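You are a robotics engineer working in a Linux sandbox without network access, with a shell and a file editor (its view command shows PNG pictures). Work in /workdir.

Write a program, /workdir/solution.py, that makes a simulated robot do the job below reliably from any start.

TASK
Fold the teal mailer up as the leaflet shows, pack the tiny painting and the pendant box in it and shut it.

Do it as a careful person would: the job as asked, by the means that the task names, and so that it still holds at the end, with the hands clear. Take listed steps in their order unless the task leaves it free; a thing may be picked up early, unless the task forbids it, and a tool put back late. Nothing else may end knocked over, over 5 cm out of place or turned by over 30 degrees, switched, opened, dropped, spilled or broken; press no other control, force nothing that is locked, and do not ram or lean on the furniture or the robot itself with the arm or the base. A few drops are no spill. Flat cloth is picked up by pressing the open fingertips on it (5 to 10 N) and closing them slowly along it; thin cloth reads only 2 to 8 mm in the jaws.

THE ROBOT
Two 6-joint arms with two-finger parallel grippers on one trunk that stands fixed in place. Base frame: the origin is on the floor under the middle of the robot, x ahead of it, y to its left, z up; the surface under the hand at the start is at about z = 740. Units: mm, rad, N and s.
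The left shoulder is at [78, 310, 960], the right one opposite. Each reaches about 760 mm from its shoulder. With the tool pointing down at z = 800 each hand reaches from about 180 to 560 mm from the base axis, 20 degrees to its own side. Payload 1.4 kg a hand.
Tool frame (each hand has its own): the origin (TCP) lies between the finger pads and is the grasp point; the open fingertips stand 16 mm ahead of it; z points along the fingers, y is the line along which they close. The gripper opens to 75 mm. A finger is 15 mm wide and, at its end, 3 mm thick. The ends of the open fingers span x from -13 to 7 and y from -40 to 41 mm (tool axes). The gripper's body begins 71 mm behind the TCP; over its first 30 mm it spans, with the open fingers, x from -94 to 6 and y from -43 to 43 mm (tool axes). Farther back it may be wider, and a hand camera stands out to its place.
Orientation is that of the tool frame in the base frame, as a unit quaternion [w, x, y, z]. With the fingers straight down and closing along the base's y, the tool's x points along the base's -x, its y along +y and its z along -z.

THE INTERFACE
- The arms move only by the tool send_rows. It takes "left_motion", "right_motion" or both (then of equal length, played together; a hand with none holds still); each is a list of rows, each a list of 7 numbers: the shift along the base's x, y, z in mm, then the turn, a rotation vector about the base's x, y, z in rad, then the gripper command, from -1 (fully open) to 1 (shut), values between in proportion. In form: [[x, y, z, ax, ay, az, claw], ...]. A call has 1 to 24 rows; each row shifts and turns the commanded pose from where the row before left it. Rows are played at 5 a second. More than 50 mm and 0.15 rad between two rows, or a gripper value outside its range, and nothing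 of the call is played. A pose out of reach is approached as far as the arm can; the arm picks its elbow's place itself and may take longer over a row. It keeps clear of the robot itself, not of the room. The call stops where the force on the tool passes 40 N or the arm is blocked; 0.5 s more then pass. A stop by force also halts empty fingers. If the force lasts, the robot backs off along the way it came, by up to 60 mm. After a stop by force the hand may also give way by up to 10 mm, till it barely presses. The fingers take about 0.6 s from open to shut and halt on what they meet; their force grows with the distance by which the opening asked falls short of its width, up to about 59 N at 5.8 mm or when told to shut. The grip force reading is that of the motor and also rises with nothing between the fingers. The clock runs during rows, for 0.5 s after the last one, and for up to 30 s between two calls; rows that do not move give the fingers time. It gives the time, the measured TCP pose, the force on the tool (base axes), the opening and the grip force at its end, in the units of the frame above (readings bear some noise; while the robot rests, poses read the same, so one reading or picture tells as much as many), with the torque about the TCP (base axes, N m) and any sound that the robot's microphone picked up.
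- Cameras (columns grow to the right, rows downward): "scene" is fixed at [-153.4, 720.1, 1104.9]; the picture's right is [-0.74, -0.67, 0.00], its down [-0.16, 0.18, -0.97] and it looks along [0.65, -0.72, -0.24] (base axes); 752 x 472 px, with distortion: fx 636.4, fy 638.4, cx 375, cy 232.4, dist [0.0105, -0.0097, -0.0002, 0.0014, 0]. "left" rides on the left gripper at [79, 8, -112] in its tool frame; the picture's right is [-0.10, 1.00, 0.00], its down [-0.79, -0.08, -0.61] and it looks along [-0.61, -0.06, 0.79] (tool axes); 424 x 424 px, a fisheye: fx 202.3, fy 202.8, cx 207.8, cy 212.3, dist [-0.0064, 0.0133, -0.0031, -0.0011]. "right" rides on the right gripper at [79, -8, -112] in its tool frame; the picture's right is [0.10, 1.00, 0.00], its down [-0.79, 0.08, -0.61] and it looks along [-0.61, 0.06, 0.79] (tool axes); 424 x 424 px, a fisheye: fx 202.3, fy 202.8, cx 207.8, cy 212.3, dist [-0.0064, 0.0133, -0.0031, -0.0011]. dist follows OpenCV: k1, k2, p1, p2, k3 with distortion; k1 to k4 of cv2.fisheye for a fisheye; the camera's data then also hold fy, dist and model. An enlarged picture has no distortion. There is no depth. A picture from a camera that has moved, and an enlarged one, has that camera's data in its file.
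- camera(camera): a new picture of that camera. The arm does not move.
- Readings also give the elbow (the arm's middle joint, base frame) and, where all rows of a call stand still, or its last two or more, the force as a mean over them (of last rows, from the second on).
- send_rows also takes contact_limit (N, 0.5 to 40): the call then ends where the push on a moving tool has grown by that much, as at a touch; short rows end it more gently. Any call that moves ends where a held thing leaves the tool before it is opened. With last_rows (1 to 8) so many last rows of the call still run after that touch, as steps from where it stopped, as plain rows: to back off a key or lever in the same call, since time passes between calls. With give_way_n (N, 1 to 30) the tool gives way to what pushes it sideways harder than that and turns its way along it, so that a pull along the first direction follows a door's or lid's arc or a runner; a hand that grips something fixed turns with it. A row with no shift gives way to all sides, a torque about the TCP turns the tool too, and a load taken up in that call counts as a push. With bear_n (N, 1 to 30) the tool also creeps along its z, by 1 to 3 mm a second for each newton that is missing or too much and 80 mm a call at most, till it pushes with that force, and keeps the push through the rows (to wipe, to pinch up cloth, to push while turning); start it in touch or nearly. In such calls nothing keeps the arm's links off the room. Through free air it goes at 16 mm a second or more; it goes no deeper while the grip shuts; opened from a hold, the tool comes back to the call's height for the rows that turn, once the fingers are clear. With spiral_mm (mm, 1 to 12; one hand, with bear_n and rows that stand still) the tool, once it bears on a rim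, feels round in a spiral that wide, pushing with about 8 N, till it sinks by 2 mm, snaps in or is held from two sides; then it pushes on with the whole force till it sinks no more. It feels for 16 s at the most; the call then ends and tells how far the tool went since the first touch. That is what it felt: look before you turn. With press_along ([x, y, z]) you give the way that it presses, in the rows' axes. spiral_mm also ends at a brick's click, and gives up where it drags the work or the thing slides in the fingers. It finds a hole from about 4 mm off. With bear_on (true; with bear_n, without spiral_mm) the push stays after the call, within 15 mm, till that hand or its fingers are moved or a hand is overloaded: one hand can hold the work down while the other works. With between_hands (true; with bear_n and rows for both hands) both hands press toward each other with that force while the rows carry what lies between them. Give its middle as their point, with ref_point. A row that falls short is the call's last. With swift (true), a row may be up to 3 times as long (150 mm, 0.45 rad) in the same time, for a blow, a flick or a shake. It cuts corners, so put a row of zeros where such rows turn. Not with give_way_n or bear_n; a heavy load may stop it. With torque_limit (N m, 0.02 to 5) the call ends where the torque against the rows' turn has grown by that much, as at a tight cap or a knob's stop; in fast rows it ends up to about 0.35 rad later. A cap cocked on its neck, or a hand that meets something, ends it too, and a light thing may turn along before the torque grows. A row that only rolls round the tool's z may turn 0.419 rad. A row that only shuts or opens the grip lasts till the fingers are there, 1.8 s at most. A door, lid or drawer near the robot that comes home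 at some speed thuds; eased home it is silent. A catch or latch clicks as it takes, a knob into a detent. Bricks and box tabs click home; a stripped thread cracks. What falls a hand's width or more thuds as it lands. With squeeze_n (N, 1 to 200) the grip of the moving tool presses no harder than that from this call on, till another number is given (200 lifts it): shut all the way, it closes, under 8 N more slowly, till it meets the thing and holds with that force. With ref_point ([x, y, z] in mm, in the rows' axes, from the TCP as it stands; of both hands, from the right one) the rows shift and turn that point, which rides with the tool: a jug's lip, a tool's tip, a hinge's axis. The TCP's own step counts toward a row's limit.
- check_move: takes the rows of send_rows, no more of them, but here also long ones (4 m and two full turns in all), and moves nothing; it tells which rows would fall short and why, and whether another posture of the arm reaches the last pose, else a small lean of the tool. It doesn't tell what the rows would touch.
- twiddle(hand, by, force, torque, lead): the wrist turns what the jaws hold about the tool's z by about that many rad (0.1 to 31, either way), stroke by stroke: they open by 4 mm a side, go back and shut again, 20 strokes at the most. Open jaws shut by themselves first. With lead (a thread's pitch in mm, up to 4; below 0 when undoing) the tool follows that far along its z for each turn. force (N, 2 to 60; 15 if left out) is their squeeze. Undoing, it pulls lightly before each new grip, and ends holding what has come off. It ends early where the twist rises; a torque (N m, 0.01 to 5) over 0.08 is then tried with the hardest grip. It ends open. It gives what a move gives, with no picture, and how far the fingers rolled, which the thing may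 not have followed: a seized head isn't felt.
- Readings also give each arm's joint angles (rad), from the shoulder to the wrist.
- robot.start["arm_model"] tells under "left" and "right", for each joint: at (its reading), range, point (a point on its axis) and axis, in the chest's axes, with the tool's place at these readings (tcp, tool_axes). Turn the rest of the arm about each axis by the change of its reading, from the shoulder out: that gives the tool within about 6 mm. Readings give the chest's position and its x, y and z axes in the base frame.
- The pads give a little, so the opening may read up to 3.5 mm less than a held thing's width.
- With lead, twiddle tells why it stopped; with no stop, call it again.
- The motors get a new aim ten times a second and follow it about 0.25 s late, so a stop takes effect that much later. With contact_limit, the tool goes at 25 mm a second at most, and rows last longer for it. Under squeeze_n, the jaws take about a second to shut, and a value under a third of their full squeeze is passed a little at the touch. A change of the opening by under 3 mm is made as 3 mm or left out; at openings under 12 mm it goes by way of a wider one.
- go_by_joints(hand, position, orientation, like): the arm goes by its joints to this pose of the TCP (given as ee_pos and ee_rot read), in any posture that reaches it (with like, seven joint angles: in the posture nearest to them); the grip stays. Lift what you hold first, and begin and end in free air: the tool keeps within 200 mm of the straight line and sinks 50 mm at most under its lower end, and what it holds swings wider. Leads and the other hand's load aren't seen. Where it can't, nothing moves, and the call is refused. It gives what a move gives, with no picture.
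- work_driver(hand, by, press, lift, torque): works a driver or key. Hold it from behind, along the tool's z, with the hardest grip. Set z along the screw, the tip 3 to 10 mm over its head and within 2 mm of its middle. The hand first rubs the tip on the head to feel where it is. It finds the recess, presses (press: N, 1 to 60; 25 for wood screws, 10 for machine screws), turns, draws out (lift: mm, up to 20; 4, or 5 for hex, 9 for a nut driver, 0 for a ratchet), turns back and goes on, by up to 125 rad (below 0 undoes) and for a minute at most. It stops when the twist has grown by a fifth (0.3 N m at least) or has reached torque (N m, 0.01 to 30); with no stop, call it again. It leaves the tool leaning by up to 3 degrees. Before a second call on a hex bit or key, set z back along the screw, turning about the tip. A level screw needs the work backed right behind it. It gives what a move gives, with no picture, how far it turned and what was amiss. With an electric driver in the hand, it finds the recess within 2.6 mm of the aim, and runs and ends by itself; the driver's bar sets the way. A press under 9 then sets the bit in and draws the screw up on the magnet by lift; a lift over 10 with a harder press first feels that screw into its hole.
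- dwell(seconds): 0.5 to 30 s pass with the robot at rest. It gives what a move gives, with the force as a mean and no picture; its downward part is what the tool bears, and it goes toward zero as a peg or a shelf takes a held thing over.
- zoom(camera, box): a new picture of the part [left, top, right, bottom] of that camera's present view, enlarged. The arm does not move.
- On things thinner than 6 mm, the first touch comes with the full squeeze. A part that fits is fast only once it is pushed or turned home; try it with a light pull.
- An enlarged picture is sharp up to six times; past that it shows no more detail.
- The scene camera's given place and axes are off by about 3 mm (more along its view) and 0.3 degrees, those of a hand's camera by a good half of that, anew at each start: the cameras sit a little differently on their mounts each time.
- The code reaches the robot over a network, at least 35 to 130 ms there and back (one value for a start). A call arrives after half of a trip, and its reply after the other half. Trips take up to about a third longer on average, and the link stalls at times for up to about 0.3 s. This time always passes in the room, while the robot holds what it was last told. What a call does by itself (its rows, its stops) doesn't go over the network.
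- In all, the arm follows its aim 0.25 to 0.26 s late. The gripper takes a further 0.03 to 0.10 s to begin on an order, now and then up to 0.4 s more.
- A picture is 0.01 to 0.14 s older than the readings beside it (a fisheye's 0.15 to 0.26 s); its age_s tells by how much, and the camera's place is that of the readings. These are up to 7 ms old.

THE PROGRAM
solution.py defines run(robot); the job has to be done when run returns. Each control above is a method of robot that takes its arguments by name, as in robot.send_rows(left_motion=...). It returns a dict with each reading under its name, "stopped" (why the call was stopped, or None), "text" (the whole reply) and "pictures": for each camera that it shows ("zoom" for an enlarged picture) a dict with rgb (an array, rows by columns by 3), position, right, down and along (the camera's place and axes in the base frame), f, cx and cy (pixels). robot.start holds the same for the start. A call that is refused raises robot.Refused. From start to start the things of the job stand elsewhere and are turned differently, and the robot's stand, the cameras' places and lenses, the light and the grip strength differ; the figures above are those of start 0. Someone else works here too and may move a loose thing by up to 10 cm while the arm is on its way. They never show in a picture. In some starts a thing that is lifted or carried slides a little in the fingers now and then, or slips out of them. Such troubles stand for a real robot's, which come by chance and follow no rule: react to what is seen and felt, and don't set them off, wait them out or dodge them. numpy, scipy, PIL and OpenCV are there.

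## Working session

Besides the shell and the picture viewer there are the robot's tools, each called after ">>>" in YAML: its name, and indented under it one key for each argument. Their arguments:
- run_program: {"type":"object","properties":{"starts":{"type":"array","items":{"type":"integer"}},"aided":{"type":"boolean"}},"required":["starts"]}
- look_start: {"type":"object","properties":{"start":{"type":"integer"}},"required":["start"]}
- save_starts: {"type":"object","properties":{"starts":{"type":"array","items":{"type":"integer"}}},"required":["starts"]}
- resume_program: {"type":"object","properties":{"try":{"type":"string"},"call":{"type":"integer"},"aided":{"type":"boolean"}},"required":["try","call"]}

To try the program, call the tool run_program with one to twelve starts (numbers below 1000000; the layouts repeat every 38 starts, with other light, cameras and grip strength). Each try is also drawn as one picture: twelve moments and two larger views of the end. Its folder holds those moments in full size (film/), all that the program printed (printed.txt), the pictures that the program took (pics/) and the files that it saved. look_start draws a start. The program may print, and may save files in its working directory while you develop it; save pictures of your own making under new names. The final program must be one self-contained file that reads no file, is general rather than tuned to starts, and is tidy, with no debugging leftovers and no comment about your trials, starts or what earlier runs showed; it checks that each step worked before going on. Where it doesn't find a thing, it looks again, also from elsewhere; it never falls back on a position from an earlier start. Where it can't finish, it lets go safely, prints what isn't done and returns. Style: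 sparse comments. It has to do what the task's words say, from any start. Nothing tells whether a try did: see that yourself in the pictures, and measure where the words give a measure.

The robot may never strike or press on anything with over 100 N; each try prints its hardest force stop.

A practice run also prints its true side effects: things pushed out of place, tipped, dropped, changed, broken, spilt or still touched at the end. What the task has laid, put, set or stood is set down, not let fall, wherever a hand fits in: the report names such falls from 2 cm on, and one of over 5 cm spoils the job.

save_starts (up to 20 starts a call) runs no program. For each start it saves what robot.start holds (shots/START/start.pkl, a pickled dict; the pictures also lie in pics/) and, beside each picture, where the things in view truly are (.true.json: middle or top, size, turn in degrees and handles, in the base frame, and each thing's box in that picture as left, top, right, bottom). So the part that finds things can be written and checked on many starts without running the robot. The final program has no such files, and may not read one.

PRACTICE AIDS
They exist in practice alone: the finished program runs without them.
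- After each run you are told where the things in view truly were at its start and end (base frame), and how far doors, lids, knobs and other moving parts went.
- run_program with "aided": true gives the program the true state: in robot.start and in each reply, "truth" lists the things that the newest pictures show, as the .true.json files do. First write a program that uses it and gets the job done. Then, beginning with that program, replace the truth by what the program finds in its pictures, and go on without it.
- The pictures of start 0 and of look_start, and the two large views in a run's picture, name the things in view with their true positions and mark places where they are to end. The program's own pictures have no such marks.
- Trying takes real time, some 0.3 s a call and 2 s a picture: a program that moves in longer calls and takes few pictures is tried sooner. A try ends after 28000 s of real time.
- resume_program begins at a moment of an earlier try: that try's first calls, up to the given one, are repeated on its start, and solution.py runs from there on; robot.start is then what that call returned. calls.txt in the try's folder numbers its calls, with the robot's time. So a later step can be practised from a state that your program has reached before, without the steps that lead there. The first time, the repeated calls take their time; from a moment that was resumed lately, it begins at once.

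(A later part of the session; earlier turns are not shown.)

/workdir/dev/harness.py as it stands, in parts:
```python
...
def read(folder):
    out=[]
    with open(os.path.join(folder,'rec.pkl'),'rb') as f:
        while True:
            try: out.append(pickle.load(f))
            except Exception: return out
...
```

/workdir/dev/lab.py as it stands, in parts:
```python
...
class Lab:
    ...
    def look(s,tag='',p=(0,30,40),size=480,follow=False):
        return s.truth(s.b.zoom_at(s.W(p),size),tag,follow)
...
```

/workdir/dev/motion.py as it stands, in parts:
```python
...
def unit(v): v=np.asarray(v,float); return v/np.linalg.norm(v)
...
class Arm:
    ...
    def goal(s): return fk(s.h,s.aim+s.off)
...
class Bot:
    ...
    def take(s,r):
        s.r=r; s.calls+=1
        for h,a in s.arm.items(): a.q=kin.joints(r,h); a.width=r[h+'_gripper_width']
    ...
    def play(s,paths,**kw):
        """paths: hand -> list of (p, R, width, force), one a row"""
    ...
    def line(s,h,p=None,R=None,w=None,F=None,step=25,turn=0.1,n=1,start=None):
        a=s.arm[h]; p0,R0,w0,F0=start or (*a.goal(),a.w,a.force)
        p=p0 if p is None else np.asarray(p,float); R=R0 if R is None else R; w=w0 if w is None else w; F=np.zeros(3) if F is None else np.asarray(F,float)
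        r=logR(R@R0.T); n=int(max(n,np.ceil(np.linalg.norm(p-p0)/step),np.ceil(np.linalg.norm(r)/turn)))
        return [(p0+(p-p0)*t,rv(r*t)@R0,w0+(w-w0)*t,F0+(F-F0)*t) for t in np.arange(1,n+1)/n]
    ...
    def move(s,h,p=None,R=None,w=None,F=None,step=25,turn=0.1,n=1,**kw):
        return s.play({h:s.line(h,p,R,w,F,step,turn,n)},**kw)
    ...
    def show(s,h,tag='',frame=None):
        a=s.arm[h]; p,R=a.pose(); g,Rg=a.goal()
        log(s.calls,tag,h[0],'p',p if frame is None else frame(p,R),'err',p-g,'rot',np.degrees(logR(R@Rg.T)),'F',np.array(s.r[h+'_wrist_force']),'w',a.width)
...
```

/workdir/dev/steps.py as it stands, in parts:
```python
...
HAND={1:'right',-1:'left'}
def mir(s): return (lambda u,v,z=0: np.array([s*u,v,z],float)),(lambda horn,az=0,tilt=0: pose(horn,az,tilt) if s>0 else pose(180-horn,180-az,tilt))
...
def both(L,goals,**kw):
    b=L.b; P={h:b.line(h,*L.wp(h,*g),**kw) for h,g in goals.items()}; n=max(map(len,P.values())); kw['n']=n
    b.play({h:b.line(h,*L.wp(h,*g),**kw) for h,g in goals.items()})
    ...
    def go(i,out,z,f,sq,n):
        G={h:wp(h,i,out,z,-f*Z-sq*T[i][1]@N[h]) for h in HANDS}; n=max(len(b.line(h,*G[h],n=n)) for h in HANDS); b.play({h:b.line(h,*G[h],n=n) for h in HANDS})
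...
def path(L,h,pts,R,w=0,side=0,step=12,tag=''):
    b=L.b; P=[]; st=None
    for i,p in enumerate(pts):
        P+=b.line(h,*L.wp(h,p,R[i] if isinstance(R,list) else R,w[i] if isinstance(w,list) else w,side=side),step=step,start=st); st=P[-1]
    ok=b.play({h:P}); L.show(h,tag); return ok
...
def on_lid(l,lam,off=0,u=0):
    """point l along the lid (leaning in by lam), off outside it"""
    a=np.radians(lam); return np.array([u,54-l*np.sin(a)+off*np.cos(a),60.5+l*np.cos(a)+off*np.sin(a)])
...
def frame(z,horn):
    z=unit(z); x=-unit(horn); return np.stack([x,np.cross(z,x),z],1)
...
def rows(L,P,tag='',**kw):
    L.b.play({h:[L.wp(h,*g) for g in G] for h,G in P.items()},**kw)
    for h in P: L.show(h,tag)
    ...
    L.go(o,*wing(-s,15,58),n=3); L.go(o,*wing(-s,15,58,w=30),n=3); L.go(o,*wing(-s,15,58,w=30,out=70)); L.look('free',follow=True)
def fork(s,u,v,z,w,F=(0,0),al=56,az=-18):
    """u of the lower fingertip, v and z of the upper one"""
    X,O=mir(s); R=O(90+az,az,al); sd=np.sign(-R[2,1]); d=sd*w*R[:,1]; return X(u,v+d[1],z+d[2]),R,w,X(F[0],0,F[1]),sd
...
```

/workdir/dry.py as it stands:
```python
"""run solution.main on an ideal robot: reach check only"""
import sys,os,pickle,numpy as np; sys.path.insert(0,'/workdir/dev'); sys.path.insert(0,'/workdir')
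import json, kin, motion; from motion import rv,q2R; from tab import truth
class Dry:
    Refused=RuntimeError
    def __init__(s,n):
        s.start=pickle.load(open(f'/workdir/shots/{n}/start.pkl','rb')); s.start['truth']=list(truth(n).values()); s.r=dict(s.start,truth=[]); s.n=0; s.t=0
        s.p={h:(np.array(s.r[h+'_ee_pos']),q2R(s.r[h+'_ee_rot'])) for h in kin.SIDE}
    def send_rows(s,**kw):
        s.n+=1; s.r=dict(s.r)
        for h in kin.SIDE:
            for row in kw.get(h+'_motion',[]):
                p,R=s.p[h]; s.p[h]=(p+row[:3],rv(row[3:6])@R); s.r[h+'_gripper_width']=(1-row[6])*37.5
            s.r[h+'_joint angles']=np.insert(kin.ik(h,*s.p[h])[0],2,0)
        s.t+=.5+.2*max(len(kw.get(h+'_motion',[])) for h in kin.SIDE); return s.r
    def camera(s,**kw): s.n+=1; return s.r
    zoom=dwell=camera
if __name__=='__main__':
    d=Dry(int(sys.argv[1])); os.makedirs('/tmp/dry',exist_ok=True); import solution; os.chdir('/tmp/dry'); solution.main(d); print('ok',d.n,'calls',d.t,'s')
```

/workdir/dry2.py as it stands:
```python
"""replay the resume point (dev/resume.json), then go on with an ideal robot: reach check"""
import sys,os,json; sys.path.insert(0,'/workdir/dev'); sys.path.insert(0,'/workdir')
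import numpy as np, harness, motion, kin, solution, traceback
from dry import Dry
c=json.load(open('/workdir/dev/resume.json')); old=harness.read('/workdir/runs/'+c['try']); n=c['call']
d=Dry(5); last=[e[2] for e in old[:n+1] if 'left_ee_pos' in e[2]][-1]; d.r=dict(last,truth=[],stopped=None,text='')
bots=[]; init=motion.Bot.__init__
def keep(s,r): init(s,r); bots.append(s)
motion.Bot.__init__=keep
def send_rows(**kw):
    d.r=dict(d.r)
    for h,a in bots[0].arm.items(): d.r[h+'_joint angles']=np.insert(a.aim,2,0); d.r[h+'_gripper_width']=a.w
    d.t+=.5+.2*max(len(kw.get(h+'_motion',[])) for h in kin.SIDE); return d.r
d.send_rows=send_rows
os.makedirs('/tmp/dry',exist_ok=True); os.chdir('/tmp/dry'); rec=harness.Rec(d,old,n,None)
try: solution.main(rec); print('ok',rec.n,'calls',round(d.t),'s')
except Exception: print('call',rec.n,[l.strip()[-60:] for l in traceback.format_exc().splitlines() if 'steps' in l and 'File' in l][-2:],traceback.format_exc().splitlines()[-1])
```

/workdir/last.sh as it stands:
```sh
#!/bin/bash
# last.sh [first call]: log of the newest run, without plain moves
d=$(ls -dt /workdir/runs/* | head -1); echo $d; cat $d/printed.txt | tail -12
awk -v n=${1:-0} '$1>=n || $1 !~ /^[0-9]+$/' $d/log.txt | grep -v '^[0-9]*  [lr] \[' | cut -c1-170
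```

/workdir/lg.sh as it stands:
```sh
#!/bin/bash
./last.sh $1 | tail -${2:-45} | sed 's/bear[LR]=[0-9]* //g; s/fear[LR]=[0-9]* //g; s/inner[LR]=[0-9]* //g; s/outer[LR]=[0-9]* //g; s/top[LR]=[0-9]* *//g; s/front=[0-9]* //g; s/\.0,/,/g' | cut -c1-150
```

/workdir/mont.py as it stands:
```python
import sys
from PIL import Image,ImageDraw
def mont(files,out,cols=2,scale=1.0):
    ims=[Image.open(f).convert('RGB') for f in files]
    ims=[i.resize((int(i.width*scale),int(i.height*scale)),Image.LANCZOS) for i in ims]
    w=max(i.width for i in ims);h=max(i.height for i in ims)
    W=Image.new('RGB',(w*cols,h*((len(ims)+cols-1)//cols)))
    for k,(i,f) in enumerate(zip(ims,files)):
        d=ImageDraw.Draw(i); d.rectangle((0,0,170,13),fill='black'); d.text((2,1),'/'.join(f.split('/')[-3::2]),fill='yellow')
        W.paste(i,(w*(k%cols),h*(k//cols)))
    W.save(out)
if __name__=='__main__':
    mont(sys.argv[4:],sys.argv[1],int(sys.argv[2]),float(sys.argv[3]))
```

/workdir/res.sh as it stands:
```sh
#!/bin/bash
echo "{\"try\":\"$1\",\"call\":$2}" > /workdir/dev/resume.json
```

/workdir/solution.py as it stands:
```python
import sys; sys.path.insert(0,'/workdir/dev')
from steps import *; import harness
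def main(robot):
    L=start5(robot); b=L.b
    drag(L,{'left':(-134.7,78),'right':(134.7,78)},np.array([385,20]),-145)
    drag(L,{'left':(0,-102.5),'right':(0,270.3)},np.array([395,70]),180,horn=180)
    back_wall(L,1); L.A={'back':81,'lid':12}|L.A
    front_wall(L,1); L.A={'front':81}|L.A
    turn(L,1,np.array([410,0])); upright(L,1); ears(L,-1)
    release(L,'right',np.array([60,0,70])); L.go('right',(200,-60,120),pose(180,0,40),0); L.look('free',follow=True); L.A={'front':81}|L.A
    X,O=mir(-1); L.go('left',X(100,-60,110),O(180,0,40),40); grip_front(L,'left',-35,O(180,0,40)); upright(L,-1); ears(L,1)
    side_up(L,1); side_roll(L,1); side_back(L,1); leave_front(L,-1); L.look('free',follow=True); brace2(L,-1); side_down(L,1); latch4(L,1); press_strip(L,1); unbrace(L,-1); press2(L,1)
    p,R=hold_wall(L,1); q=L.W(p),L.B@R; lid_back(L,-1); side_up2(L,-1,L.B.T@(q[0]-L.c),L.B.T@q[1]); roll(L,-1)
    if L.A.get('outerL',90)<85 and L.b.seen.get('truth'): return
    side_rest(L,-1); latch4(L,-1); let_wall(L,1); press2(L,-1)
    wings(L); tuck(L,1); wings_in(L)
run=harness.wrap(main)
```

>>> resume_program:
  try: "058_start5"
  call: 296
  aided: true

```text
start 5: the program ran to its end; ended at 519 s after 9 calls; force stops 0; side effects: none; picture: runs/059_start5/film.png
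truly, at the start (base frame, mm): teal mailer middle [424.0, -20.0, 741.0], turned -95.0 degrees; tiny painting middle [520.0, 312.0, 748.0], turned -130.0 degrees; teal mailer inside top [428.0, -20.0, 743.0], turned -95.0 degrees; pendant box middle [666.0, -204.0, 749.0], turned -121.0 degrees; teal mailer right inner wall middle [408.0, -202.0, 741.0], turned to 0.0 degrees (shut 90.0, open 0.0); teal mailer right wall top middle [411.0, -170.0, 741.0], turned to 0.0 degrees (shut 90.0, open 0.0); teal mailer left inner wall middle [440.0, 162.0, 741.0], turned to 0.0 degrees (shut 90.0, open 0.0); teal mailer right front ear middle [333.0, -121.0, 741.0], turned to -0.0 degrees (shut 90.0, open 0.0); teal mailer right outer wall middle [414.0, -137.0, 741.0], turned to -0.0 degrees (shut 90.0, open 0.0); teal mailer left wall top middle [437.0, 130.0, 741.0], turned to 0.0 degrees (shut 90.0, open 0.0); teal mailer left front ear middle [352.0, 96.0, 741.0], turned to -0.0 degrees (shut 90.0, open 0.0)
truly, at the end (base frame, mm): teal mailer middle [452.0, -16.0, 741.0], turned -72.0 degrees; tiny painting middle [520.0, 312.0, 748.0], turned -130.0 degrees; pendant box middle [666.0, -204.0, 749.0], turned -121.0 degrees; teal mailer left wall top middle [426.0, 65.0, 800.0], turned to 90.7 degrees (shut 90.0, open 0.0); teal mailer front wall middle [401.0, -33.0, 771.0], turned to 89.5 degrees (shut 90.0, open 0.0); teal mailer left lid wing middle [455.0, 77.0, 852.0], turned to 60.6 degrees (shut 90.0, open 0.0); teal mailer left outer wall middle [425.0, 68.0, 771.0], turned to 89.5 degrees (shut 90.0, open 0.0); teal mailer right wall top middle [479.0, -97.0, 801.0], turned to 88.5 degrees (shut 90.0, open 0.0); teal mailer left inner wall middle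 [427.0, 61.0, 771.0], turned to 88.6 degrees (shut 90.0, open 0.0); teal mailer right front ear middle [450.0, -107.0, 770.0], turned to 89.5 degrees (shut 90.0, open 0.0); teal mailer right inner wall middle [478.0, -93.0, 772.0], turned to 90.8 degrees (shut 90.0, open 0.0); teal mailer right lid wing middle [511.0, -90.0, 853.0], turned to 57.7 degrees (shut 90.0, open 0.0); teal mailer right outer wall middle [480.0, -100.0, 771.0], turned to 89.5 degrees (shut 90.0, open 0.0); teal mailer tuck flap middle [477.0, -8.0, 919.0], turned to 55.3 degrees (shut 90.0, open 0.0); teal mailer lid middle [500.0, 0.0, 853.0], turned to 1.5 degrees (shut 90.0, open 0.0); teal mailer right back ear middle [507.0, -88.0, 769.0], turned to 89.5 degrees (shut 90.0, open 0.0)
truly, parts that move: teal mailer right inner wall turns from 90 (shut) to 0 (open) degrees: 0 at the start, 0 to 91.7 on the way, 90.8 at the end; teal mailer right wall top turns from 90 (shut) to 0 (open) degrees: 0 at the start, 0 to 88.5 on the way, 88.5 at the end; teal mailer left inner wall turns from 90 (shut) to 0 (open) degrees: 0 at the start, 0 to 88.6 on the way, 88.6 at the end; teal mailer right front ear turns from 90 (shut) to 0 (open) degrees: -0 at the start, -0 to 89.5 on the way, 89.5 at the end; teal mailer right outer wall turns from 90 (shut) to 0 (open) degrees: -0 at the start, -0 to 89.5 on the way, 89.5 at the end; teal mailer left wall top turns from 90 (shut) to 0 (open) degrees: 0 at the start, 0 to 90.8 on the way, 90.7 at the end; teal mailer left front ear turns from 90 (shut) to 0 (open) degrees: -0 at the start, -0 to -0 on the way, -0 at the end; teal mailer left lid wing turns from 90 (shut) to 0 (open) degrees: -0.5 at the start, -0.5 to 104.9 on the way, 60.6 at the end
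```

```bash
cd /workdir && ./lg.sh 297; ls runs/059_start5/pics | grep png | tr '\n' ' '; python3 mont.py v/a.png 2 0.8 runs/059_start5/pics/*zoom.png
```

```text
/workdir/runs/059_start5
STOP stopped in row 1 (left hand): the held thing left the tool; the commanded pose is now the measured one
299     wings pushed ([447, -18, 742.0], -75, 0) lid=2 tuck=55 wingL=62 wingR=59
300 lid 25 r [ 67.1 -17.   96.3] err [-5.9 -4.3 -1.3] F [0.3 3.3 0.6] w 72.2
300 lid 25 l [-68.9 -12.5  99.3] err [4.1 0.2 1.7] F [0.3 2.8 0.4] w 71.1
301     lid 25 ([453, -16, 741.0], -72, 0) lid=20 tuck=73 wingL=61 wingR=59
302 lid 37 r [ 67.3 -30.9  89.5] err [-5.7 -5.7 -3.1] F [-0.4  3.4 -0.7] w 64.1
302 lid 37 l [-69.  -22.3  96.3] err [4.  3.  3.7] F [0.3 1.9 1.1] w 65.5
303     lid 37 ([453, -16, 742.0], -72, 0) lid=20 tuck=80 wingL=61 wingR=58
304 lid 52 r [ 67.4 -44.4  77.5] err [-5.6 -6.5 -3.7] F [-0.  2.  0.] w 55.1
304 lid 52 l [-73.8 -42.9  76.3] err [-0.8 -5.1 -4.9] F [-0.4  0.5  1. ] w 53.8
305     lid 52 ([452, -16, 741.0], -72, 0) tuck=55 wingL=61 wingR=58
359_zoom.png 363_zoom.png 365_zoom.png 367_zoom.png 369_zoom.png 
```

View /workdir/v/a.png

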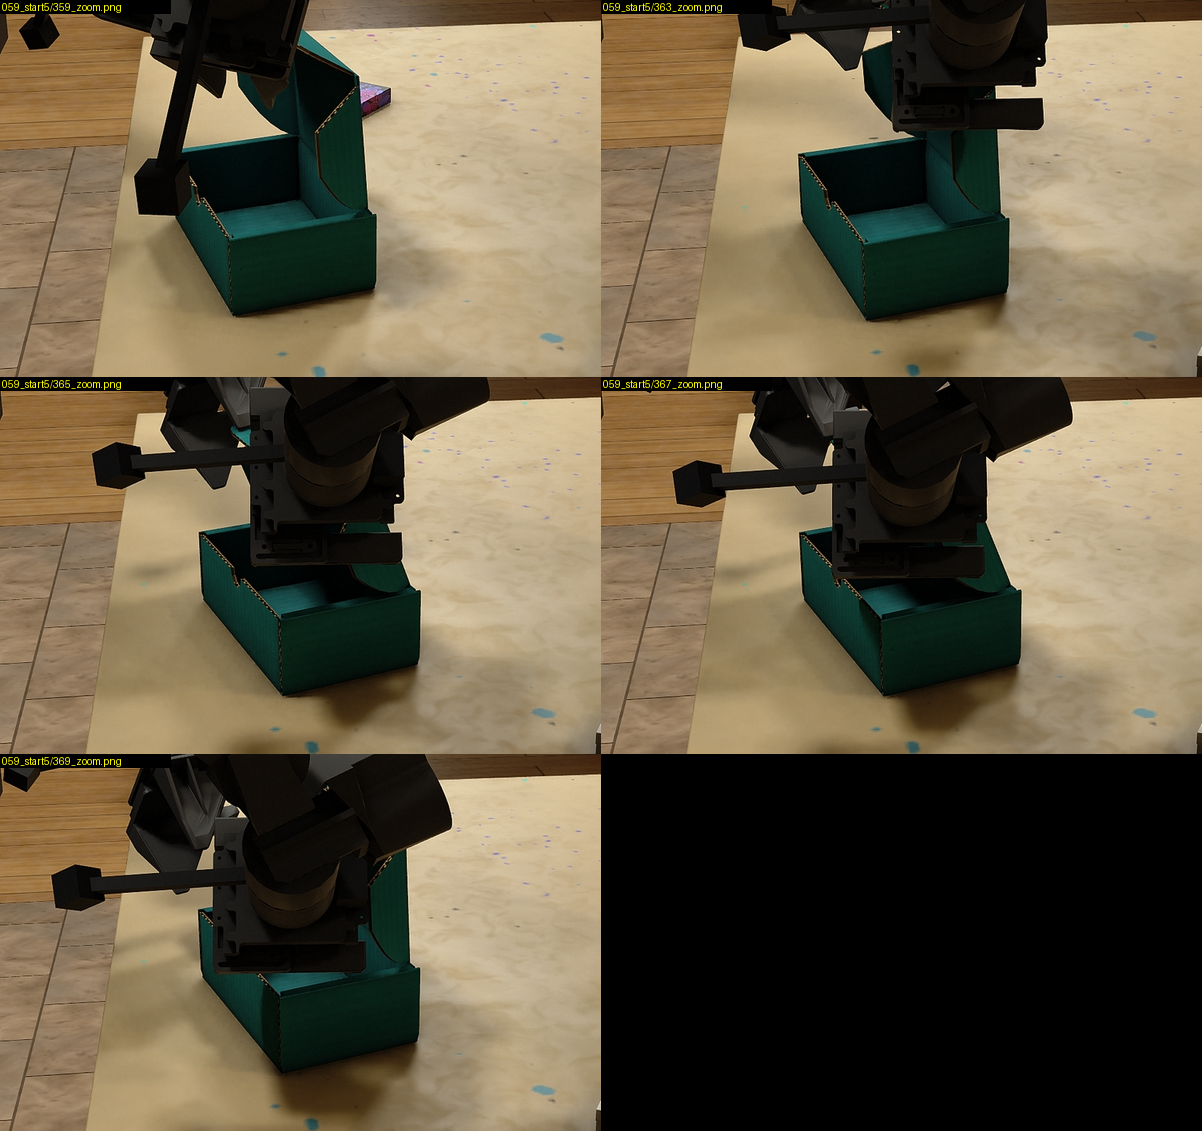

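```bash
cd /workdir && python3 - <<'E'
s=open('dev/steps.py').read()
a=s.index("def fork(s,u")
s=s[:a]+'''def fork(s,u,v,z,w,F=(0,0),al=56,az=-15):
    """u of the lower fingertip, v and z of the upper one"""
    X,O=mir(s); a=O(90,az,al)[:,2]; y=unit(np.cross(a,V)); R=frame(a,V-a*(a@V)); sd=np.sign(-R[2,1]); d=sd*w*R[:,1]; return X(u,v+d[1],z+d[2]),R,w,X(F[0],0,F[1]),sd
def wings_in(L):
    b=L.b; lam=L.A.get('lid',0)+L.A.get('back',90)-90; c=on_lid(104.5,lam)
    both(L,{HAND[s]:fork(s,150,c[1]-14,c[2]+28,75) for s in(1,-1)}); both(L,{HAND[s]:fork(s,112,c[1]-14,c[2]+28,75) for s in(1,-1)},step=12); L.show('left'); L.show('right')
    both(L,{HAND[s]:fork(s,76,c[1]-18,c[2]+26,75,(-2,0)) for s in(1,-1)},step=6); L.show('left'); L.show('right'); L.look('wings pushed')
    def at(s,a): c=on_lid(104.5,a); return fork(s,75,c[1]-np.interp(a,[10,50],[18,0]),c[2]+np.interp(a,[3,20],[10,2]),np.interp(a,[20,52],[75,55]),(-2,-1.5))
    for A in([lam,*np.arange(lam+3,27,3)],[28,31,34,37],[40,43,46,49,52]):
        rows(L,{HAND[s]:[at(s,a) for a in A] for s in(1,-1)},'lid %d'%A[-1]); L.look('lid %d'%A[-1])
'''
open('dev/steps.py','w').write(s)
E
./res.sh 058_start5 296 && python3 dry2.py
```

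```text
ok 306 calls 11 s
```

>>> resume_program:
  try: "058_start5"
  call: 296
  aided: true

```text
start 5: the program ran to its end; ended at 518 s after 10 calls; force stops 0; side effects: post box lid is still touched; picture: runs/060_start5/film.png
truly, at the start (base frame, mm): teal mailer middle [424.0, -20.0, 741.0], turned -95.0 degrees; tiny painting middle [520.0, 312.0, 748.0], turned -130.0 degrees; teal mailer inside top [428.0, -20.0, 743.0], turned -95.0 degrees; pendant box middle [666.0, -204.0, 749.0], turned -121.0 degrees; teal mailer right inner wall middle [408.0, -202.0, 741.0], turned to 0.0 degrees (shut 90.0, open 0.0); teal mailer right wall top middle [411.0, -170.0, 741.0], turned to 0.0 degrees (shut 90.0, open 0.0); teal mailer left inner wall middle [440.0, 162.0, 741.0], turned to 0.0 degrees (shut 90.0, open 0.0); teal mailer right front ear middle [333.0, -121.0, 741.0], turned to -0.0 degrees (shut 90.0, open 0.0); teal mailer right outer wall middle [414.0, -137.0, 741.0], turned to -0.0 degrees (shut 90.0, open 0.0); teal mailer left wall top middle [437.0, 130.0, 741.0], turned to 0.0 degrees (shut 90.0, open 0.0); teal mailer left front ear middle [352.0, 96.0, 741.0], turned to -0.0 degrees (shut 90.0, open 0.0)
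truly, at the end (base frame, mm): teal mailer middle [328.0, -22.0, 741.0], turned -76.0 degrees; tiny painting middle [520.0, 312.0, 748.0], turned -130.0 degrees; teal mailer inside top [332.0, -21.0, 743.0], turned -76.0 degrees; pendant box middle [666.0, -204.0, 749.0], turned -121.0 degrees; teal mailer right lid wing middle [378.0, -100.0, 851.0], turned to 59.3 degrees (shut 90.0, open 0.0); teal mailer left lid wing middle [334.0, 70.0, 851.0], turned to 59.4 degrees (shut 90.0, open 0.0); teal mailer lid middle [374.0, -10.0, 853.0], turned to 4.9 degrees (shut 90.0, open 0.0); teal mailer right wall top middle [349.0, -105.0, 801.0], turned to 87.9 degrees (shut 90.0, open 0.0); teal mailer left wall top middle [307.0, 60.0, 800.0], turned to 90.7 degrees (shut 90.0, open 0.0); teal mailer left back ear middle [336.0, 68.0, 769.0], turned to 89.5 degrees (shut 90.0, open 0.0); teal mailer right inner wall middle [349.0, -101.0, 772.0], turned to 91.4 degrees (shut 90.0, open 0.0); teal mailer right outer wall middle [350.0, -108.0, 771.0], turned to 89.5 degrees (shut 90.0, open 0.0); teal mailer left inner wall middle [308.0, 57.0, 771.0], turned to 88.6 degrees (shut 90.0, open 0.0); teal mailer left outer wall middle [306.0, 64.0, 771.0], turned to 89.5 degrees (shut 90.0, open 0.0); teal mailer back wall middle [380.0, -9.0, 771.0], turned to 91.3 degrees (shut 90.0, open 0.0); teal mailer tuck flap middle [346.0, -18.0, 917.0], turned to 54.8 degrees (shut 90.0, open 0.0)
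truly, parts that move: teal mailer right inner wall turns from 90 (shut) to 0 (open) degrees: 0 at the start, 0 to 91.4 on the way, 91.4 at the end; teal mailer right wall top turns from 90 (shut) to 0 (open) degrees: 0 at the start, 0 to 87.9 on the way, 87.9 at the end; teal mailer left inner wall turns from 90 (shut) to 0 (open) degrees: 0 at the start, 0 to 88.6 on the way, 88.6 at the end; teal mailer right front ear turns from 90 (shut) to 0 (open) degrees: -0 at the start, -0 to -0 on the way, -0 at the end; teal mailer right outer wall turns from 90 (shut) to 0 (open) degrees: -0 at the start, -0 to 89.5 on the way, 89.5 at the end; teal mailer left wall top turns from 90 (shut) to 0 (open) degrees: 0 at the start, 0 to 90.7 on the way, 90.7 at the end; teal mailer left front ear turns from 90 (shut) to 0 (open) degrees: -0 at the start, -0 to -0 on the way, -0 at the end; teal mailer left lid wing turns from 90 (shut) to 0 (open) degrees: 56.4 at the start, 56.4 to 59.5 on the way, 59.4 at the end
```

```bash
cd /workdir && ./lg.sh 297
```

```text
/workdir/runs/060_start5
STOP stopped in row 1 (left hand): the held thing left the tool; the commanded pose is now the measured one
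300     wings pushed ([395, -11, 742.0], -77, 0) back=91 lid=3 tuck=55 wingL=60 wingR=60
301 lid 25 r [71.9 -6.  92.4] err [-3.1 -4.4 -5.9] F [-0.3  4.  -0.6] w 72.0
301 lid 25 l [-73.3  -3.6  94.6] err [ 1.7 -2.  -3.6] F [ 0.6  2.1 -0.6] w 71.8
302     lid 25 ([357, -14, 741.0], -76, 0) back=91 lid=4 tuck=55 wingL=59 wingR=59
303 lid 37 r [ 72.1 -18.4  87.1] err [-2.9 -3.7 -6.1] F [ 0.2  3.4 -0.7] w 64.1
303 lid 37 l [-74.4 -17.1  89.8] err [ 0.6 -2.4 -3.4] F [ 0.6  2.  -1.1] w 62.8
304     lid 37 ([344, -18, 742.0], -75, 0) back=91 lid=5 tuck=55 wingL=59 wingR=59
305 lid 52 r [ 71.1 -33.4  76.9] err [-3.9 -5.  -4.8] F [ 0.1  3.1 -1.5] w 54.5
305 lid 52 l [-76.5 -32.8  76.2] err [-1.5 -4.4 -5.6] F [0.4 1.  1. ] w 53.8
306     lid 52 ([328, -22, 741.0], -76, 0) back=91 lid=5 tuck=55 wingL=59 wingR=59
```

```bash
cd /workdir && python3 - <<'E'
s=open('dev/steps.py').read()
a=s.index("def wings_in(L)")
s=s[:a]+'''def wings_in(L):
    b=L.b; lam=L.A.get('lid',0)+L.A.get('back',90)-90; c=on_lid(104.5,lam)
    def at(s,a,u=75,F=(-2,-2)): c=on_lid(104.5,a); return fork(s,u,c[1]-np.interp(a,[10,50],[14,-3]),c[2]+np.interp(a,[3,20],[8,3]),np.interp(a,[20,52],[75,55]),F)
    both(L,{HAND[s]:fork(s,150,c[1]-14,c[2]+30,75) for s in(1,-1)}); both(L,{HAND[s]:fork(s,104,c[1]-14,c[2]+28,75) for s in(1,-1)},step=12); L.look('above')
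    rows(L,{HAND[s]:[at(s,a,104,(0,-2)) for a in np.linspace(lam,18,7)] for s in(1,-1)},'on'); L.look('on')
    rows(L,{HAND[s]:[at(s,18,u,(-2*(104-u)/29,-2)) for u in np.linspace(100,75,7)] for s in(1,-1)},'in'); L.look('in')
    for A in([21,24,27],[30,33,36,39],[42,45,48,51]):
        rows(L,{HAND[s]:[at(s,a) for a in A] for s in(1,-1)},'lid %d'%A[-1]); L.look('lid %d'%A[-1])
'''
open('dev/steps.py','w').write(s)
E
./res.sh 058_start5 296 && python3 dry2.py
```

```text
ok 309 calls 12 s
```

>>> resume_program:
  try: "058_start5"
  call: 296

```text
start 5: the program ran to its end; ended at 518 s after 13 calls; force stops 0; side effects: post box flap is still touched; post box right dust is still touched; post box left dust is still touched; picture: runs/061_start5/film.png
truly, at the start (base frame, mm): teal mailer middle [424.0, -20.0, 741.0], turned -95.0 degrees; tiny painting middle [520.0, 312.0, 748.0], turned -130.0 degrees; teal mailer inside top [428.0, -20.0, 743.0], turned -95.0 degrees; pendant box middle [666.0, -204.0, 749.0], turned -121.0 degrees; teal mailer right inner wall middle [408.0, -202.0, 741.0], turned to 0.0 degrees (shut 90.0, open 0.0); teal mailer right wall top middle [411.0, -170.0, 741.0], turned to 0.0 degrees (shut 90.0, open 0.0); teal mailer left inner wall middle [440.0, 162.0, 741.0], turned to 0.0 degrees (shut 90.0, open 0.0); teal mailer right front ear middle [333.0, -121.0, 741.0], turned to -0.0 degrees (shut 90.0, open 0.0); teal mailer right outer wall middle [414.0, -137.0, 741.0], turned to -0.0 degrees (shut 90.0, open 0.0); teal mailer left wall top middle [437.0, 130.0, 741.0], turned to 0.0 degrees (shut 90.0, open 0.0); teal mailer left front ear middle [352.0, 96.0, 741.0], turned to -0.0 degrees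 (shut 90.0, open 0.0)
truly, at the end (base frame, mm): teal mailer middle [430.0, -3.0, 741.0], turned -75.0 degrees; tiny painting middle [520.0, 312.0, 748.0], turned -130.0 degrees; teal mailer inside top [434.0, -2.0, 743.0], turned -75.0 degrees; pendant box middle [666.0, -204.0, 749.0], turned -121.0 degrees; teal mailer left lid wing middle [412.0, 68.0, 824.0], turned to 100.1 degrees (shut 90.0, open 0.0); teal mailer right lid wing middle [450.0, -73.0, 825.0], turned to 102.7 degrees (shut 90.0, open 0.0); teal mailer tuck flap middle [389.0, -14.0, 865.0], turned to 72.6 degrees (shut 90.0, open 0.0); teal mailer left wall top middle [408.0, 79.0, 800.0], turned to 90.7 degrees (shut 90.0, open 0.0); teal mailer right wall top middle [452.0, -86.0, 801.0], turned to 87.9 degrees (shut 90.0, open 0.0); teal mailer lid middle [446.0, 1.0, 839.0], turned to 42.1 degrees (shut 90.0, open 0.0); teal mailer right front ear middle [423.0, -94.0, 770.0], turned to 89.5 degrees (shut 90.0, open 0.0); teal mailer left inner wall middle [409.0, 75.0, 771.0], turned to 88.6 degrees (shut 90.0, open 0.0); teal mailer right inner wall middle [451.0, -82.0, 772.0], turned to 91.4 degrees (shut 90.0, open 0.0); teal mailer left outer wall middle [407.0, 82.0, 771.0], turned to 89.5 degrees (shut 90.0, open 0.0); teal mailer right outer wall middle [453.0, -89.0, 771.0], turned to 89.5 degrees (shut 90.0, open 0.0); teal mailer front wall middle [377.0, -18.0, 771.0], turned to 89.5 degrees (shut 90.0, open 0.0)
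truly, parts that move: teal mailer right inner wall turns from 90 (shut) to 0 (open) degrees: 0 at the start, 0 to 91.4 on the way, 91.4 at the end; teal mailer right wall top turns from 90 (shut) to 0 (open) degrees: 0 at the start, 0 to 87.9 on the way, 87.9 at the end; teal mailer left inner wall turns from 90 (shut) to 0 (open) degrees: 0 at the start, 0 to 88.6 on the way, 88.6 at the end; teal mailer right front ear turns from 90 (shut) to 0 (open) degrees: -0 at the start, -0 to 89.5 on the way, 89.5 at the end; teal mailer right outer wall turns from 90 (shut) to 0 (open) degrees: -0 at the start, -0 to 89.5 on the way, 89.5 at the end; teal mailer left wall top turns from 90 (shut) to 0 (open) degrees: 0 at the start, 0 to 90.7 on the way, 90.7 at the end; teal mailer left front ear turns from 90 (shut) to 0 (open) degrees: -0 at the start, -0 to -0 on the way, -0 at the end; teal mailer left lid wing turns from 90 (shut) to 0 (open) degrees: 56.4 at the start, 56.4 to 101.5 on the way, 100.1 at the end
```

```bash
cd /workdir && ./lg.sh 297; python3 mont.py v/a.png 3 0.6 runs/061_start5/pics/*zoom.png
```

```text
/workdir/runs/061_start5
STOP stopped in row 1 (left hand): the held thing left the tool; the commanded pose is now the measured one
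299     above None 
300 on r [102.    7.2  98.2] err [-2.  -3.9 -3.8] F [0.2 3.3 1.9] w 75.1
300 on l [-104.3   10.2  100.8] err [-0.3 -0.9 -1.2] F [-0.2  2.6  1.3] w 75.1
301     on None 
302 in r [75.2  7.4 98.6] err [ 0.2 -3.7 -3.4] F [2.9 1.7 0.5] w 75.1
302 in l [-75.2   9.5  99.9] err [-0.2 -1.6 -2.1] F [-3.5 -2.1  2.8] w 75.1
303     in None 
304 lid 27 r [72.1 -3.9 96.6] err [-2.9 -3.7 -2.1] F [1.5 3.1 0.2] w 70.6
304 lid 27 l [-72.4  -1.9  99. ] err [ 2.6 -1.7  0.3] F [-0.7  1.4  1.1] w 68.8
305     lid 27 None 
306 lid 39 r [ 69.6 -18.1  91.9] err [-5.4 -4.7 -1. ] F [0.5 2.  1.8] w 62.3
306 lid 39 l [-71.7 -16.2  94.3] err [ 3.3 -2.7  1.4] F [0.8 1.6 1. ] w 61.9
307     lid 39 None 
308 lid 51 r [ 69.  -30.1  83. ] err [-6.  -5.9 -0.6] F [0.5 1.7 0.3] w 55.6
308 lid 51 l [-71.  -27.2  85.3] err [ 4.  -3.   1.7] F [-0.6 -0.6  3.2] w 55.6
309     lid 51 None 
```

```bash
cd /workdir && cat >> dev/steps.py <<'E'
def on_tuck(lam,tau,r,off,u):
    a=np.radians(lam+tau); return on_lid(104.5,lam,u=u)+r*np.array([0,-np.sin(a),np.cos(a)])+off*np.array([0,np.cos(a),np.sin(a)])*np.array([1,1,1])
def tuck_in(L,s):
    b=L.b; h,o=HAND[s],HAND[-s]; X,O=mir(s); Xo,Oo=mir(-s)
    b.play({HAND[k]:b.line(HAND[k],b.arm[HAND[k]].goal()[0]+L.B@(k*22*U)-4*Z,F=-1.5*Z,n=4) for k in(1,-1)}); L.look('wings free',follow=True); lam=L.A['lid']
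    p,R=b.arm[o].goal(); b.move(o,p+25*Z+L.B@(-s*30*U),n=3); Ro=Oo(190,10,45)
    L.go(o,on_lid(58,lam,30,-30*s),Ro,0); L.go(o,on_lid(58,lam,5,-15*s),Ro,0,F=(0,-.5,-1),n=4,tag='on lid'); L.look('on lid')
    p,R=b.arm[h].goal(); b.move(h,p+25*Z+L.B@(s*20*U-20*V),n=3); L.look('one hand',follow=True); R=O(125,-55,52)
    L.go(h,on_tuck(lam,55,42,25,25*s),R,0); N=lambda lam,tau:on_tuck(lam,tau,42,0,0)-on_tuck(lam,tau,42,1,0); M=lambda lam:on_lid(58,lam)-on_lid(58,lam,1)
    def step(T,tag):
        rows(L,{h:[(np.maximum(on_tuck(a,t,42,5,15*s),[-99,-99,75]),R,0,N(a,t)*np.interp(t,[55,100],[0,3])) for a,t in T],o:[(on_lid(58,a,5,-15*s),Ro,0,M(a)*np.interp(t,[55,100],[1,3.5])) for a,t in T]},tag); L.look(tag)
    step([(lam,t) for t in np.linspace(55,90,7)],'90'); step([(lam,t) for t in np.linspace(95,115,5)],'115')
    step([(a,115) for a in np.linspace(lam,58,5)],'58'); step([(a,115) for a in(61,64,67,70)],'70')
    L.go(h,X(30,-80,110),R,0); L.look('tuck free')
    rows(L,{o:[(on_lid(np.interp(a,[70,88],[58,80]),a,5,-15*s),Ro,0,(0,0,-np.interp(a,[70,90],[4,8]))) for a in np.arange(72,93,3)]},'shut'); L.look('shut'); b.take(L.robot.dwell(seconds=15))
    L.go(o,Xo(60,-10,120),Ro,0,n=4); L.look('free'); b.take(L.robot.dwell(seconds=15)); L.look('later')
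E
sed -i 's/wings_in(L)$/wings_in(L); tuck_in(L,1)/' solution.py; python3 - <<'E'
import sys; sys.path.insert(0,'/workdir/dev')
from steps import *
print(on_tuck(50,110,42,0,0),on_tuck(50,110,42,5,0))
E
./res.sh 061_start5 309 && python3 dry2.py
```

```text
[  0.  -40.4  88.2] [  0.  -45.1  89.9]
ok 335 calls 22 s
```

>>> resume_program:
  try: "061_start5"
  call: 309
  aided: true

```text
start 5: the program ran to its end; ended at 579 s after 26 calls; force stops 0; side effects: none; picture: runs/062_start5/film.png
truly, at the start (base frame, mm): teal mailer middle [424.0, -20.0, 741.0], turned -95.0 degrees; tiny painting middle [520.0, 312.0, 748.0], turned -130.0 degrees; teal mailer inside top [428.0, -20.0, 743.0], turned -95.0 degrees; pendant box middle [666.0, -204.0, 749.0], turned -121.0 degrees; teal mailer right inner wall middle [408.0, -202.0, 741.0], turned to 0.0 degrees (shut 90.0, open 0.0); teal mailer right wall top middle [411.0, -170.0, 741.0], turned to 0.0 degrees (shut 90.0, open 0.0); teal mailer left inner wall middle [440.0, 162.0, 741.0], turned to 0.0 degrees (shut 90.0, open 0.0); teal mailer right front ear middle [333.0, -121.0, 741.0], turned to -0.0 degrees (shut 90.0, open 0.0); teal mailer right outer wall middle [414.0, -137.0, 741.0], turned to -0.0 degrees (shut 90.0, open 0.0); teal mailer left wall top middle [437.0, 130.0, 741.0], turned to 0.0 degrees (shut 90.0, open 0.0); teal mailer left front ear middle [352.0, 96.0, 741.0], turned to -0.0 degrees (shut 90.0, open 0.0)
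truly, at the end (base frame, mm): teal mailer middle [432.0, -7.0, 741.0], turned -50.0 degrees; tiny painting middle [520.0, 312.0, 748.0], turned -130.0 degrees; pendant box middle [666.0, -204.0, 749.0], turned -121.0 degrees; teal mailer tuck flap middle [381.0, -49.0, 835.0], turned to 45.8 degrees (shut 90.0, open 0.0); teal mailer lid middle [436.0, -3.0, 823.0], turned to 63.7 degrees (shut 90.0, open 0.0); teal mailer left lid wing middle [379.0, 50.0, 803.0], turned to 88.3 degrees (shut 90.0, open 0.0); teal mailer left wall top middle [378.0, 59.0, 800.0], turned to 90.7 degrees (shut 90.0, open 0.0); teal mailer front wall middle [391.0, -41.0, 771.0], turned to 91.1 degrees (shut 90.0, open 0.0); teal mailer left inner wall middle [380.0, 56.0, 771.0], turned to 88.6 degrees (shut 90.0, open 0.0); teal mailer left outer wall middle [376.0, 61.0, 771.0], turned to 89.5 degrees (shut 90.0, open 0.0); teal mailer back wall middle [473.0, 27.0, 771.0], turned to 91.3 degrees (shut 90.0, open 0.0); teal mailer right lid wing middle [478.0, -69.0, 803.0], turned to 88.3 degrees (shut 90.0, open 0.0); teal mailer right front ear middle [464.0, -91.0, 769.0], turned to 89.5 degrees (shut 90.0, open 0.0); teal mailer right wall top middle [487.0, -72.0, 801.0], turned to 87.9 degrees (shut 90.0, open 0.0); teal mailer right inner wall middle [484.0, -69.0, 772.0], turned to 91.4 degrees (shut 90.0, open 0.0); teal mailer right outer wall middle [489.0, -75.0, 771.0], turned to 89.5 degrees (shut 90.0, open 0.0)
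truly, parts that move: teal mailer right inner wall turns from 90 (shut) to 0 (open) degrees: 0 at the start, 0 to 91.4 on the way, 91.4 at the end; teal mailer right wall top turns from 90 (shut) to 0 (open) degrees: 0 at the start, 0 to 87.9 on the way, 87.9 at the end; teal mailer left inner wall turns from 90 (shut) to 0 (open) degrees: 0 at the start, 0 to 88.6 on the way, 88.6 at the end; teal mailer right front ear turns from 90 (shut) to 0 (open) degrees: -0 at the start, -0 to 89.5 on the way, 89.5 at the end; teal mailer right outer wall turns from 90 (shut) to 0 (open) degrees: -0 at the start, -0 to 89.5 on the way, 89.5 at the end; teal mailer left wall top turns from 90 (shut) to 0 (open) degrees: 0 at the start, 0 to 90.7 on the way, 90.7 at the end; teal mailer left front ear turns from 90 (shut) to 0 (open) degrees: -0 at the start, -0 to -0 on the way, -0 at the end; teal mailer left lid wing turns from 90 (shut) to 0 (open) degrees: 56.4 at the start, 56.4 to 101.5 on the way, 88.3 at the end
```

```bash
cd /workdir && ./lg.sh 310; python3 mont.py v/a.png 4 0.5 runs/062_start5/pics/*zoom.png
```

```text
/workdir/runs/062_start5
STOP stopped in row 1 (left hand): the held thing left the tool; the commanded pose is now the measured one
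311     wings free ([442, 2, 741.0], -75, 0) back=91 lid=42 tuck=71 wingL=88 wingR=88
314 on lid l [-16.4  19.8 104.9] err [-1.4  1.2 -1.8] F [-0.9  0.1  1.9] w 0.0
315     on lid ([457, -16, 742.0], -71, 0) back=91 lid=45 tuck=58 wingL=88 wingR=88
317     one hand ([444, -22, 741.0], -67, 0) back=91 lid=33 tuck=55 wingL=86 wingR=86
319 90 r [ 14.2 -54.2 109.9] err [-0.8 -3.3 -3.2] F [-0.2 -4.3  2.4] w 0.0
319 90 l [-19.    8.2 101.4] err [ -4.  -10.4  -5.3] F [2.3 3.1 0.3] w 0.0
320     90 ([436, -28, 741.0], -64, 0) back=91 lid=43 tuck=94 wingL=88 wingR=88
321 115 r [ 15.4 -40.4  96.6] err [ 0.4 -3.2 -4.3] F [ 1.6 -5.5  0.6] w 0.0
321 115 l [-18.3  11.1 101.6] err [-3.3 -7.5 -5.1] F [0.3 3.  1.7] w 0.0
322     115 ([448, -21, 741.0], -58, 0) back=91 lid=50 tuck=101 wingL=88 wingR=88
323 58 r [ 15.8 -42.3  76.1] err [0.8 2.4 1.1] F [ 0.2 -2.9  3.7] w 0.0
323 58 l [-19.9   7.2  91.7] err [-4.9 -0.3 -3.8] F [1.1 3.2 2.4] w 0.0
324     58 ([453, -16, 741.0], -53, 0) back=91 lid=64 tuck=94 wingL=88 wingR=88
325 70 r [ 16.3 -42.6  76. ] err [1.3 2.9 1. ] F [ 0.8 -1.1 -0.6] w 0.0
325 70 l [-19.1   3.6  80.6] err [-4.1  2.4 -4.4] F [-1.8  3.   4.8] w 0.0
326     70 ([455, -14, 741.0], -52, 0) back=91 lid=74 tuck=67 wingL=89 wingR=89
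328     tuck free ([453, -15, 741.0], -52, 0) back=91 lid=76 tuck=58 wingL=89 wingR=89
329 shut l [-20.8 -10.3  66.7] err [-5.8 15.7  1.2] F [-6.4  0.7 16. ] w 0.0
330     shut ([445, -16, 741.0], -50, 0) back=91 lid=86 tuck=42 wingL=89 wingR=89
333     free ([432, -7, 741.0], -50, 0) back=91 lid=64 tuck=46 wingL=88 wingR=88
335     later ([432, -7, 741.0], -50, 0) back=91 lid=64 tuck=46 wingL=88 wingR=88
```

View /workdir/v/a.png

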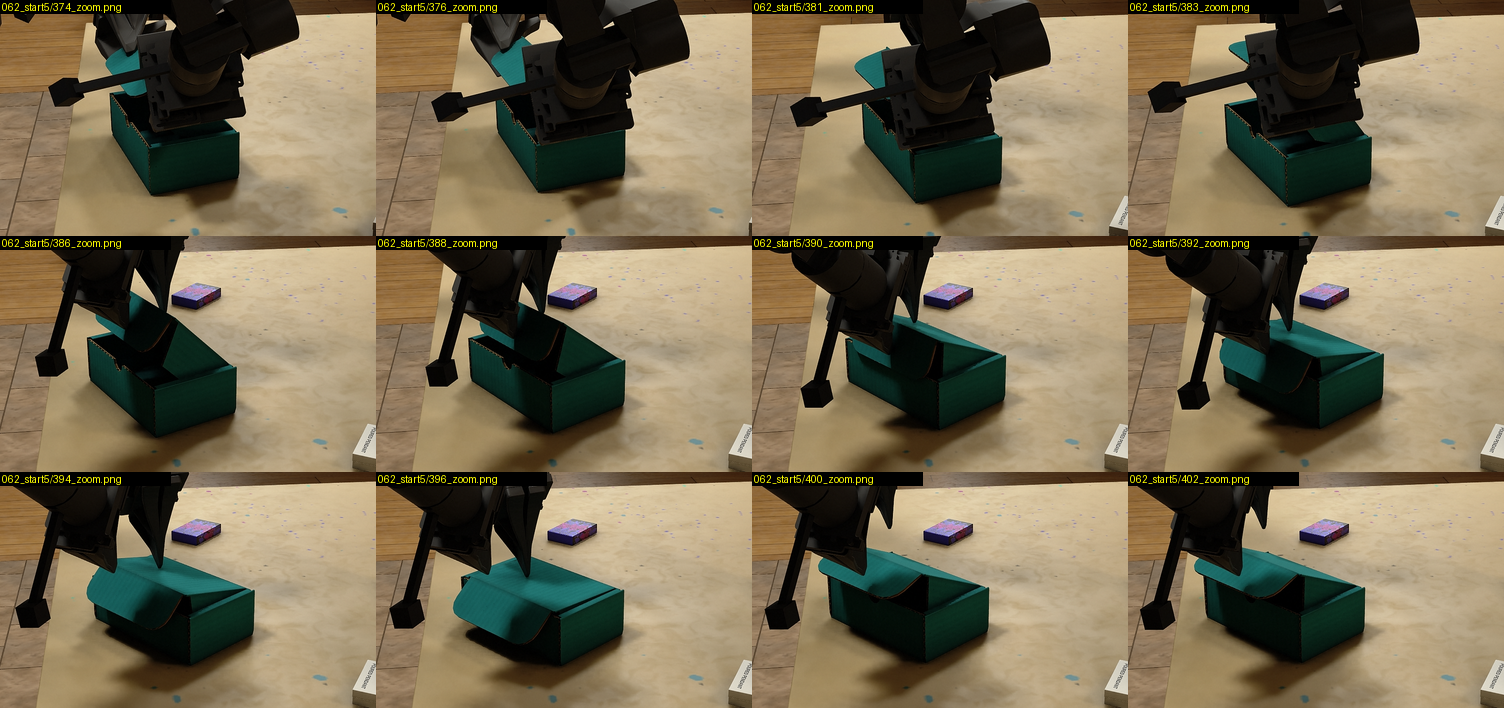

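```bash
cd /workdir
python3 - <<'E'
s=open('/workdir/dev/steps.py').read()
a=s.index("def tuck_in(L,s)")
s=s[:a]+'''def vee(s,lam,tau,r,be,F=(0,0),up=0,wide=0,g=22):
    be,g,a=np.radians([be,g,lam]); y=np.array([0,np.cos(be),np.sin(be)]); z0=np.cross(y,U); n=np.array([0,np.cos(a),np.sin(a)])
    f=on_tuck(lam,tau,r,2,8*s); w=(on_lid(0,lam,2)-f)@n/(y@n)
    return f+w/2*y-(2+up)*z0,frame(z0*np.cos(g)-s*U*np.sin(g),-s*U*np.cos(g)-z0*np.sin(g)),min(75,w+wide),(0,*F)
def tuck_in(L,s):
    b=L.b; h,o=HAND[s],HAND[-s]; X,O=mir(s); Xo,Oo=mir(-s)
    b.play({HAND[k]:b.line(HAND[k],b.arm[HAND[k]].goal()[0]+L.B@(k*22*U)-4*Z,F=-1.5*Z,n=4) for k in(1,-1)}); L.look('wings free',follow=True); lam=L.A['lid']
    p,R=b.arm[h].goal(); b.move(h,p+12*Z+L.B@(s*55*U),n=3); L.go(h,X(110,-15,175),vee(s,44,62,32,0)[1],70)
    L.go(h,*vee(s,44,62,32,0,up=40,wide=10)); L.look('above'); L.go(h,*vee(s,45,62,32,0,(0,-1.5)),n=4,tag='vee'); L.look('vee')
    p,R=b.arm[o].goal(); b.move(o,p+10*Z+L.B@(-s*60*U),n=3); L.look('one hand',follow=True); Ro=Oo(90,-10,55)
    L.go(o,Xo(125,-10,85),Ro,0); L.go(o,Xo(83,-10,72),Ro,0,n=3); L.go(o,Xo(83,-10,64),Ro,0,F=(0,0,-8),n=4,tag='on wall'); L.look('on wall',follow=True)
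    def step(T,tag):
        rows(L,{h:[vee(s,a,t,np.interp(a,[58,68],[36,28]),np.interp(a,[48,68],[0,22]),(np.interp(t,[62,110],[0,1.5]),-np.interp(t,[62,110],[1.5,4]))) for a,t in T]},tag); L.look(tag)
    step(zip(np.linspace(45,47,7),np.linspace(62,90,7)),'90'); step(zip(np.linspace(47,50,6),np.linspace(95,118,6)),'118')
    step([(a,118) for a in np.linspace(52,60,5)],'60'); step([(a,116) for a in(62,64,66,68,70)],'70')
    L.go(h,*vee(s,70,116,28,22,wide=30),n=3); L.go(h,*vee(s,70,116,28,22,up=45,wide=30),n=3); L.look('let go')
    L.go(o,Xo(83,-10,66),Ro,0,n=3); L.go(o,Xo(150,-10,100),Ro,0); L.look('free',follow=True); R=O(180,-20,35)
    L.go(h,on_lid(85,65,25),R,0); rows(L,{h:[(on_lid(85,a,3),R,0,(0,0,-np.interp(a,[70,90],[2,8]))) for a in np.arange(66,93,3)]},'shut'); L.look('shut'); b.take(L.robot.dwell(seconds=15))
    L.go(h,X(30,-30,120),R,0,n=4); L.look('free'); b.take(L.robot.dwell(seconds=15)); L.look('later')
'''
open('/workdir/dev/steps.py','w').write(s)
E
./res.sh 062_start5 311 && python3 dry2.py
```

```text
ok 345 calls 29 s
```

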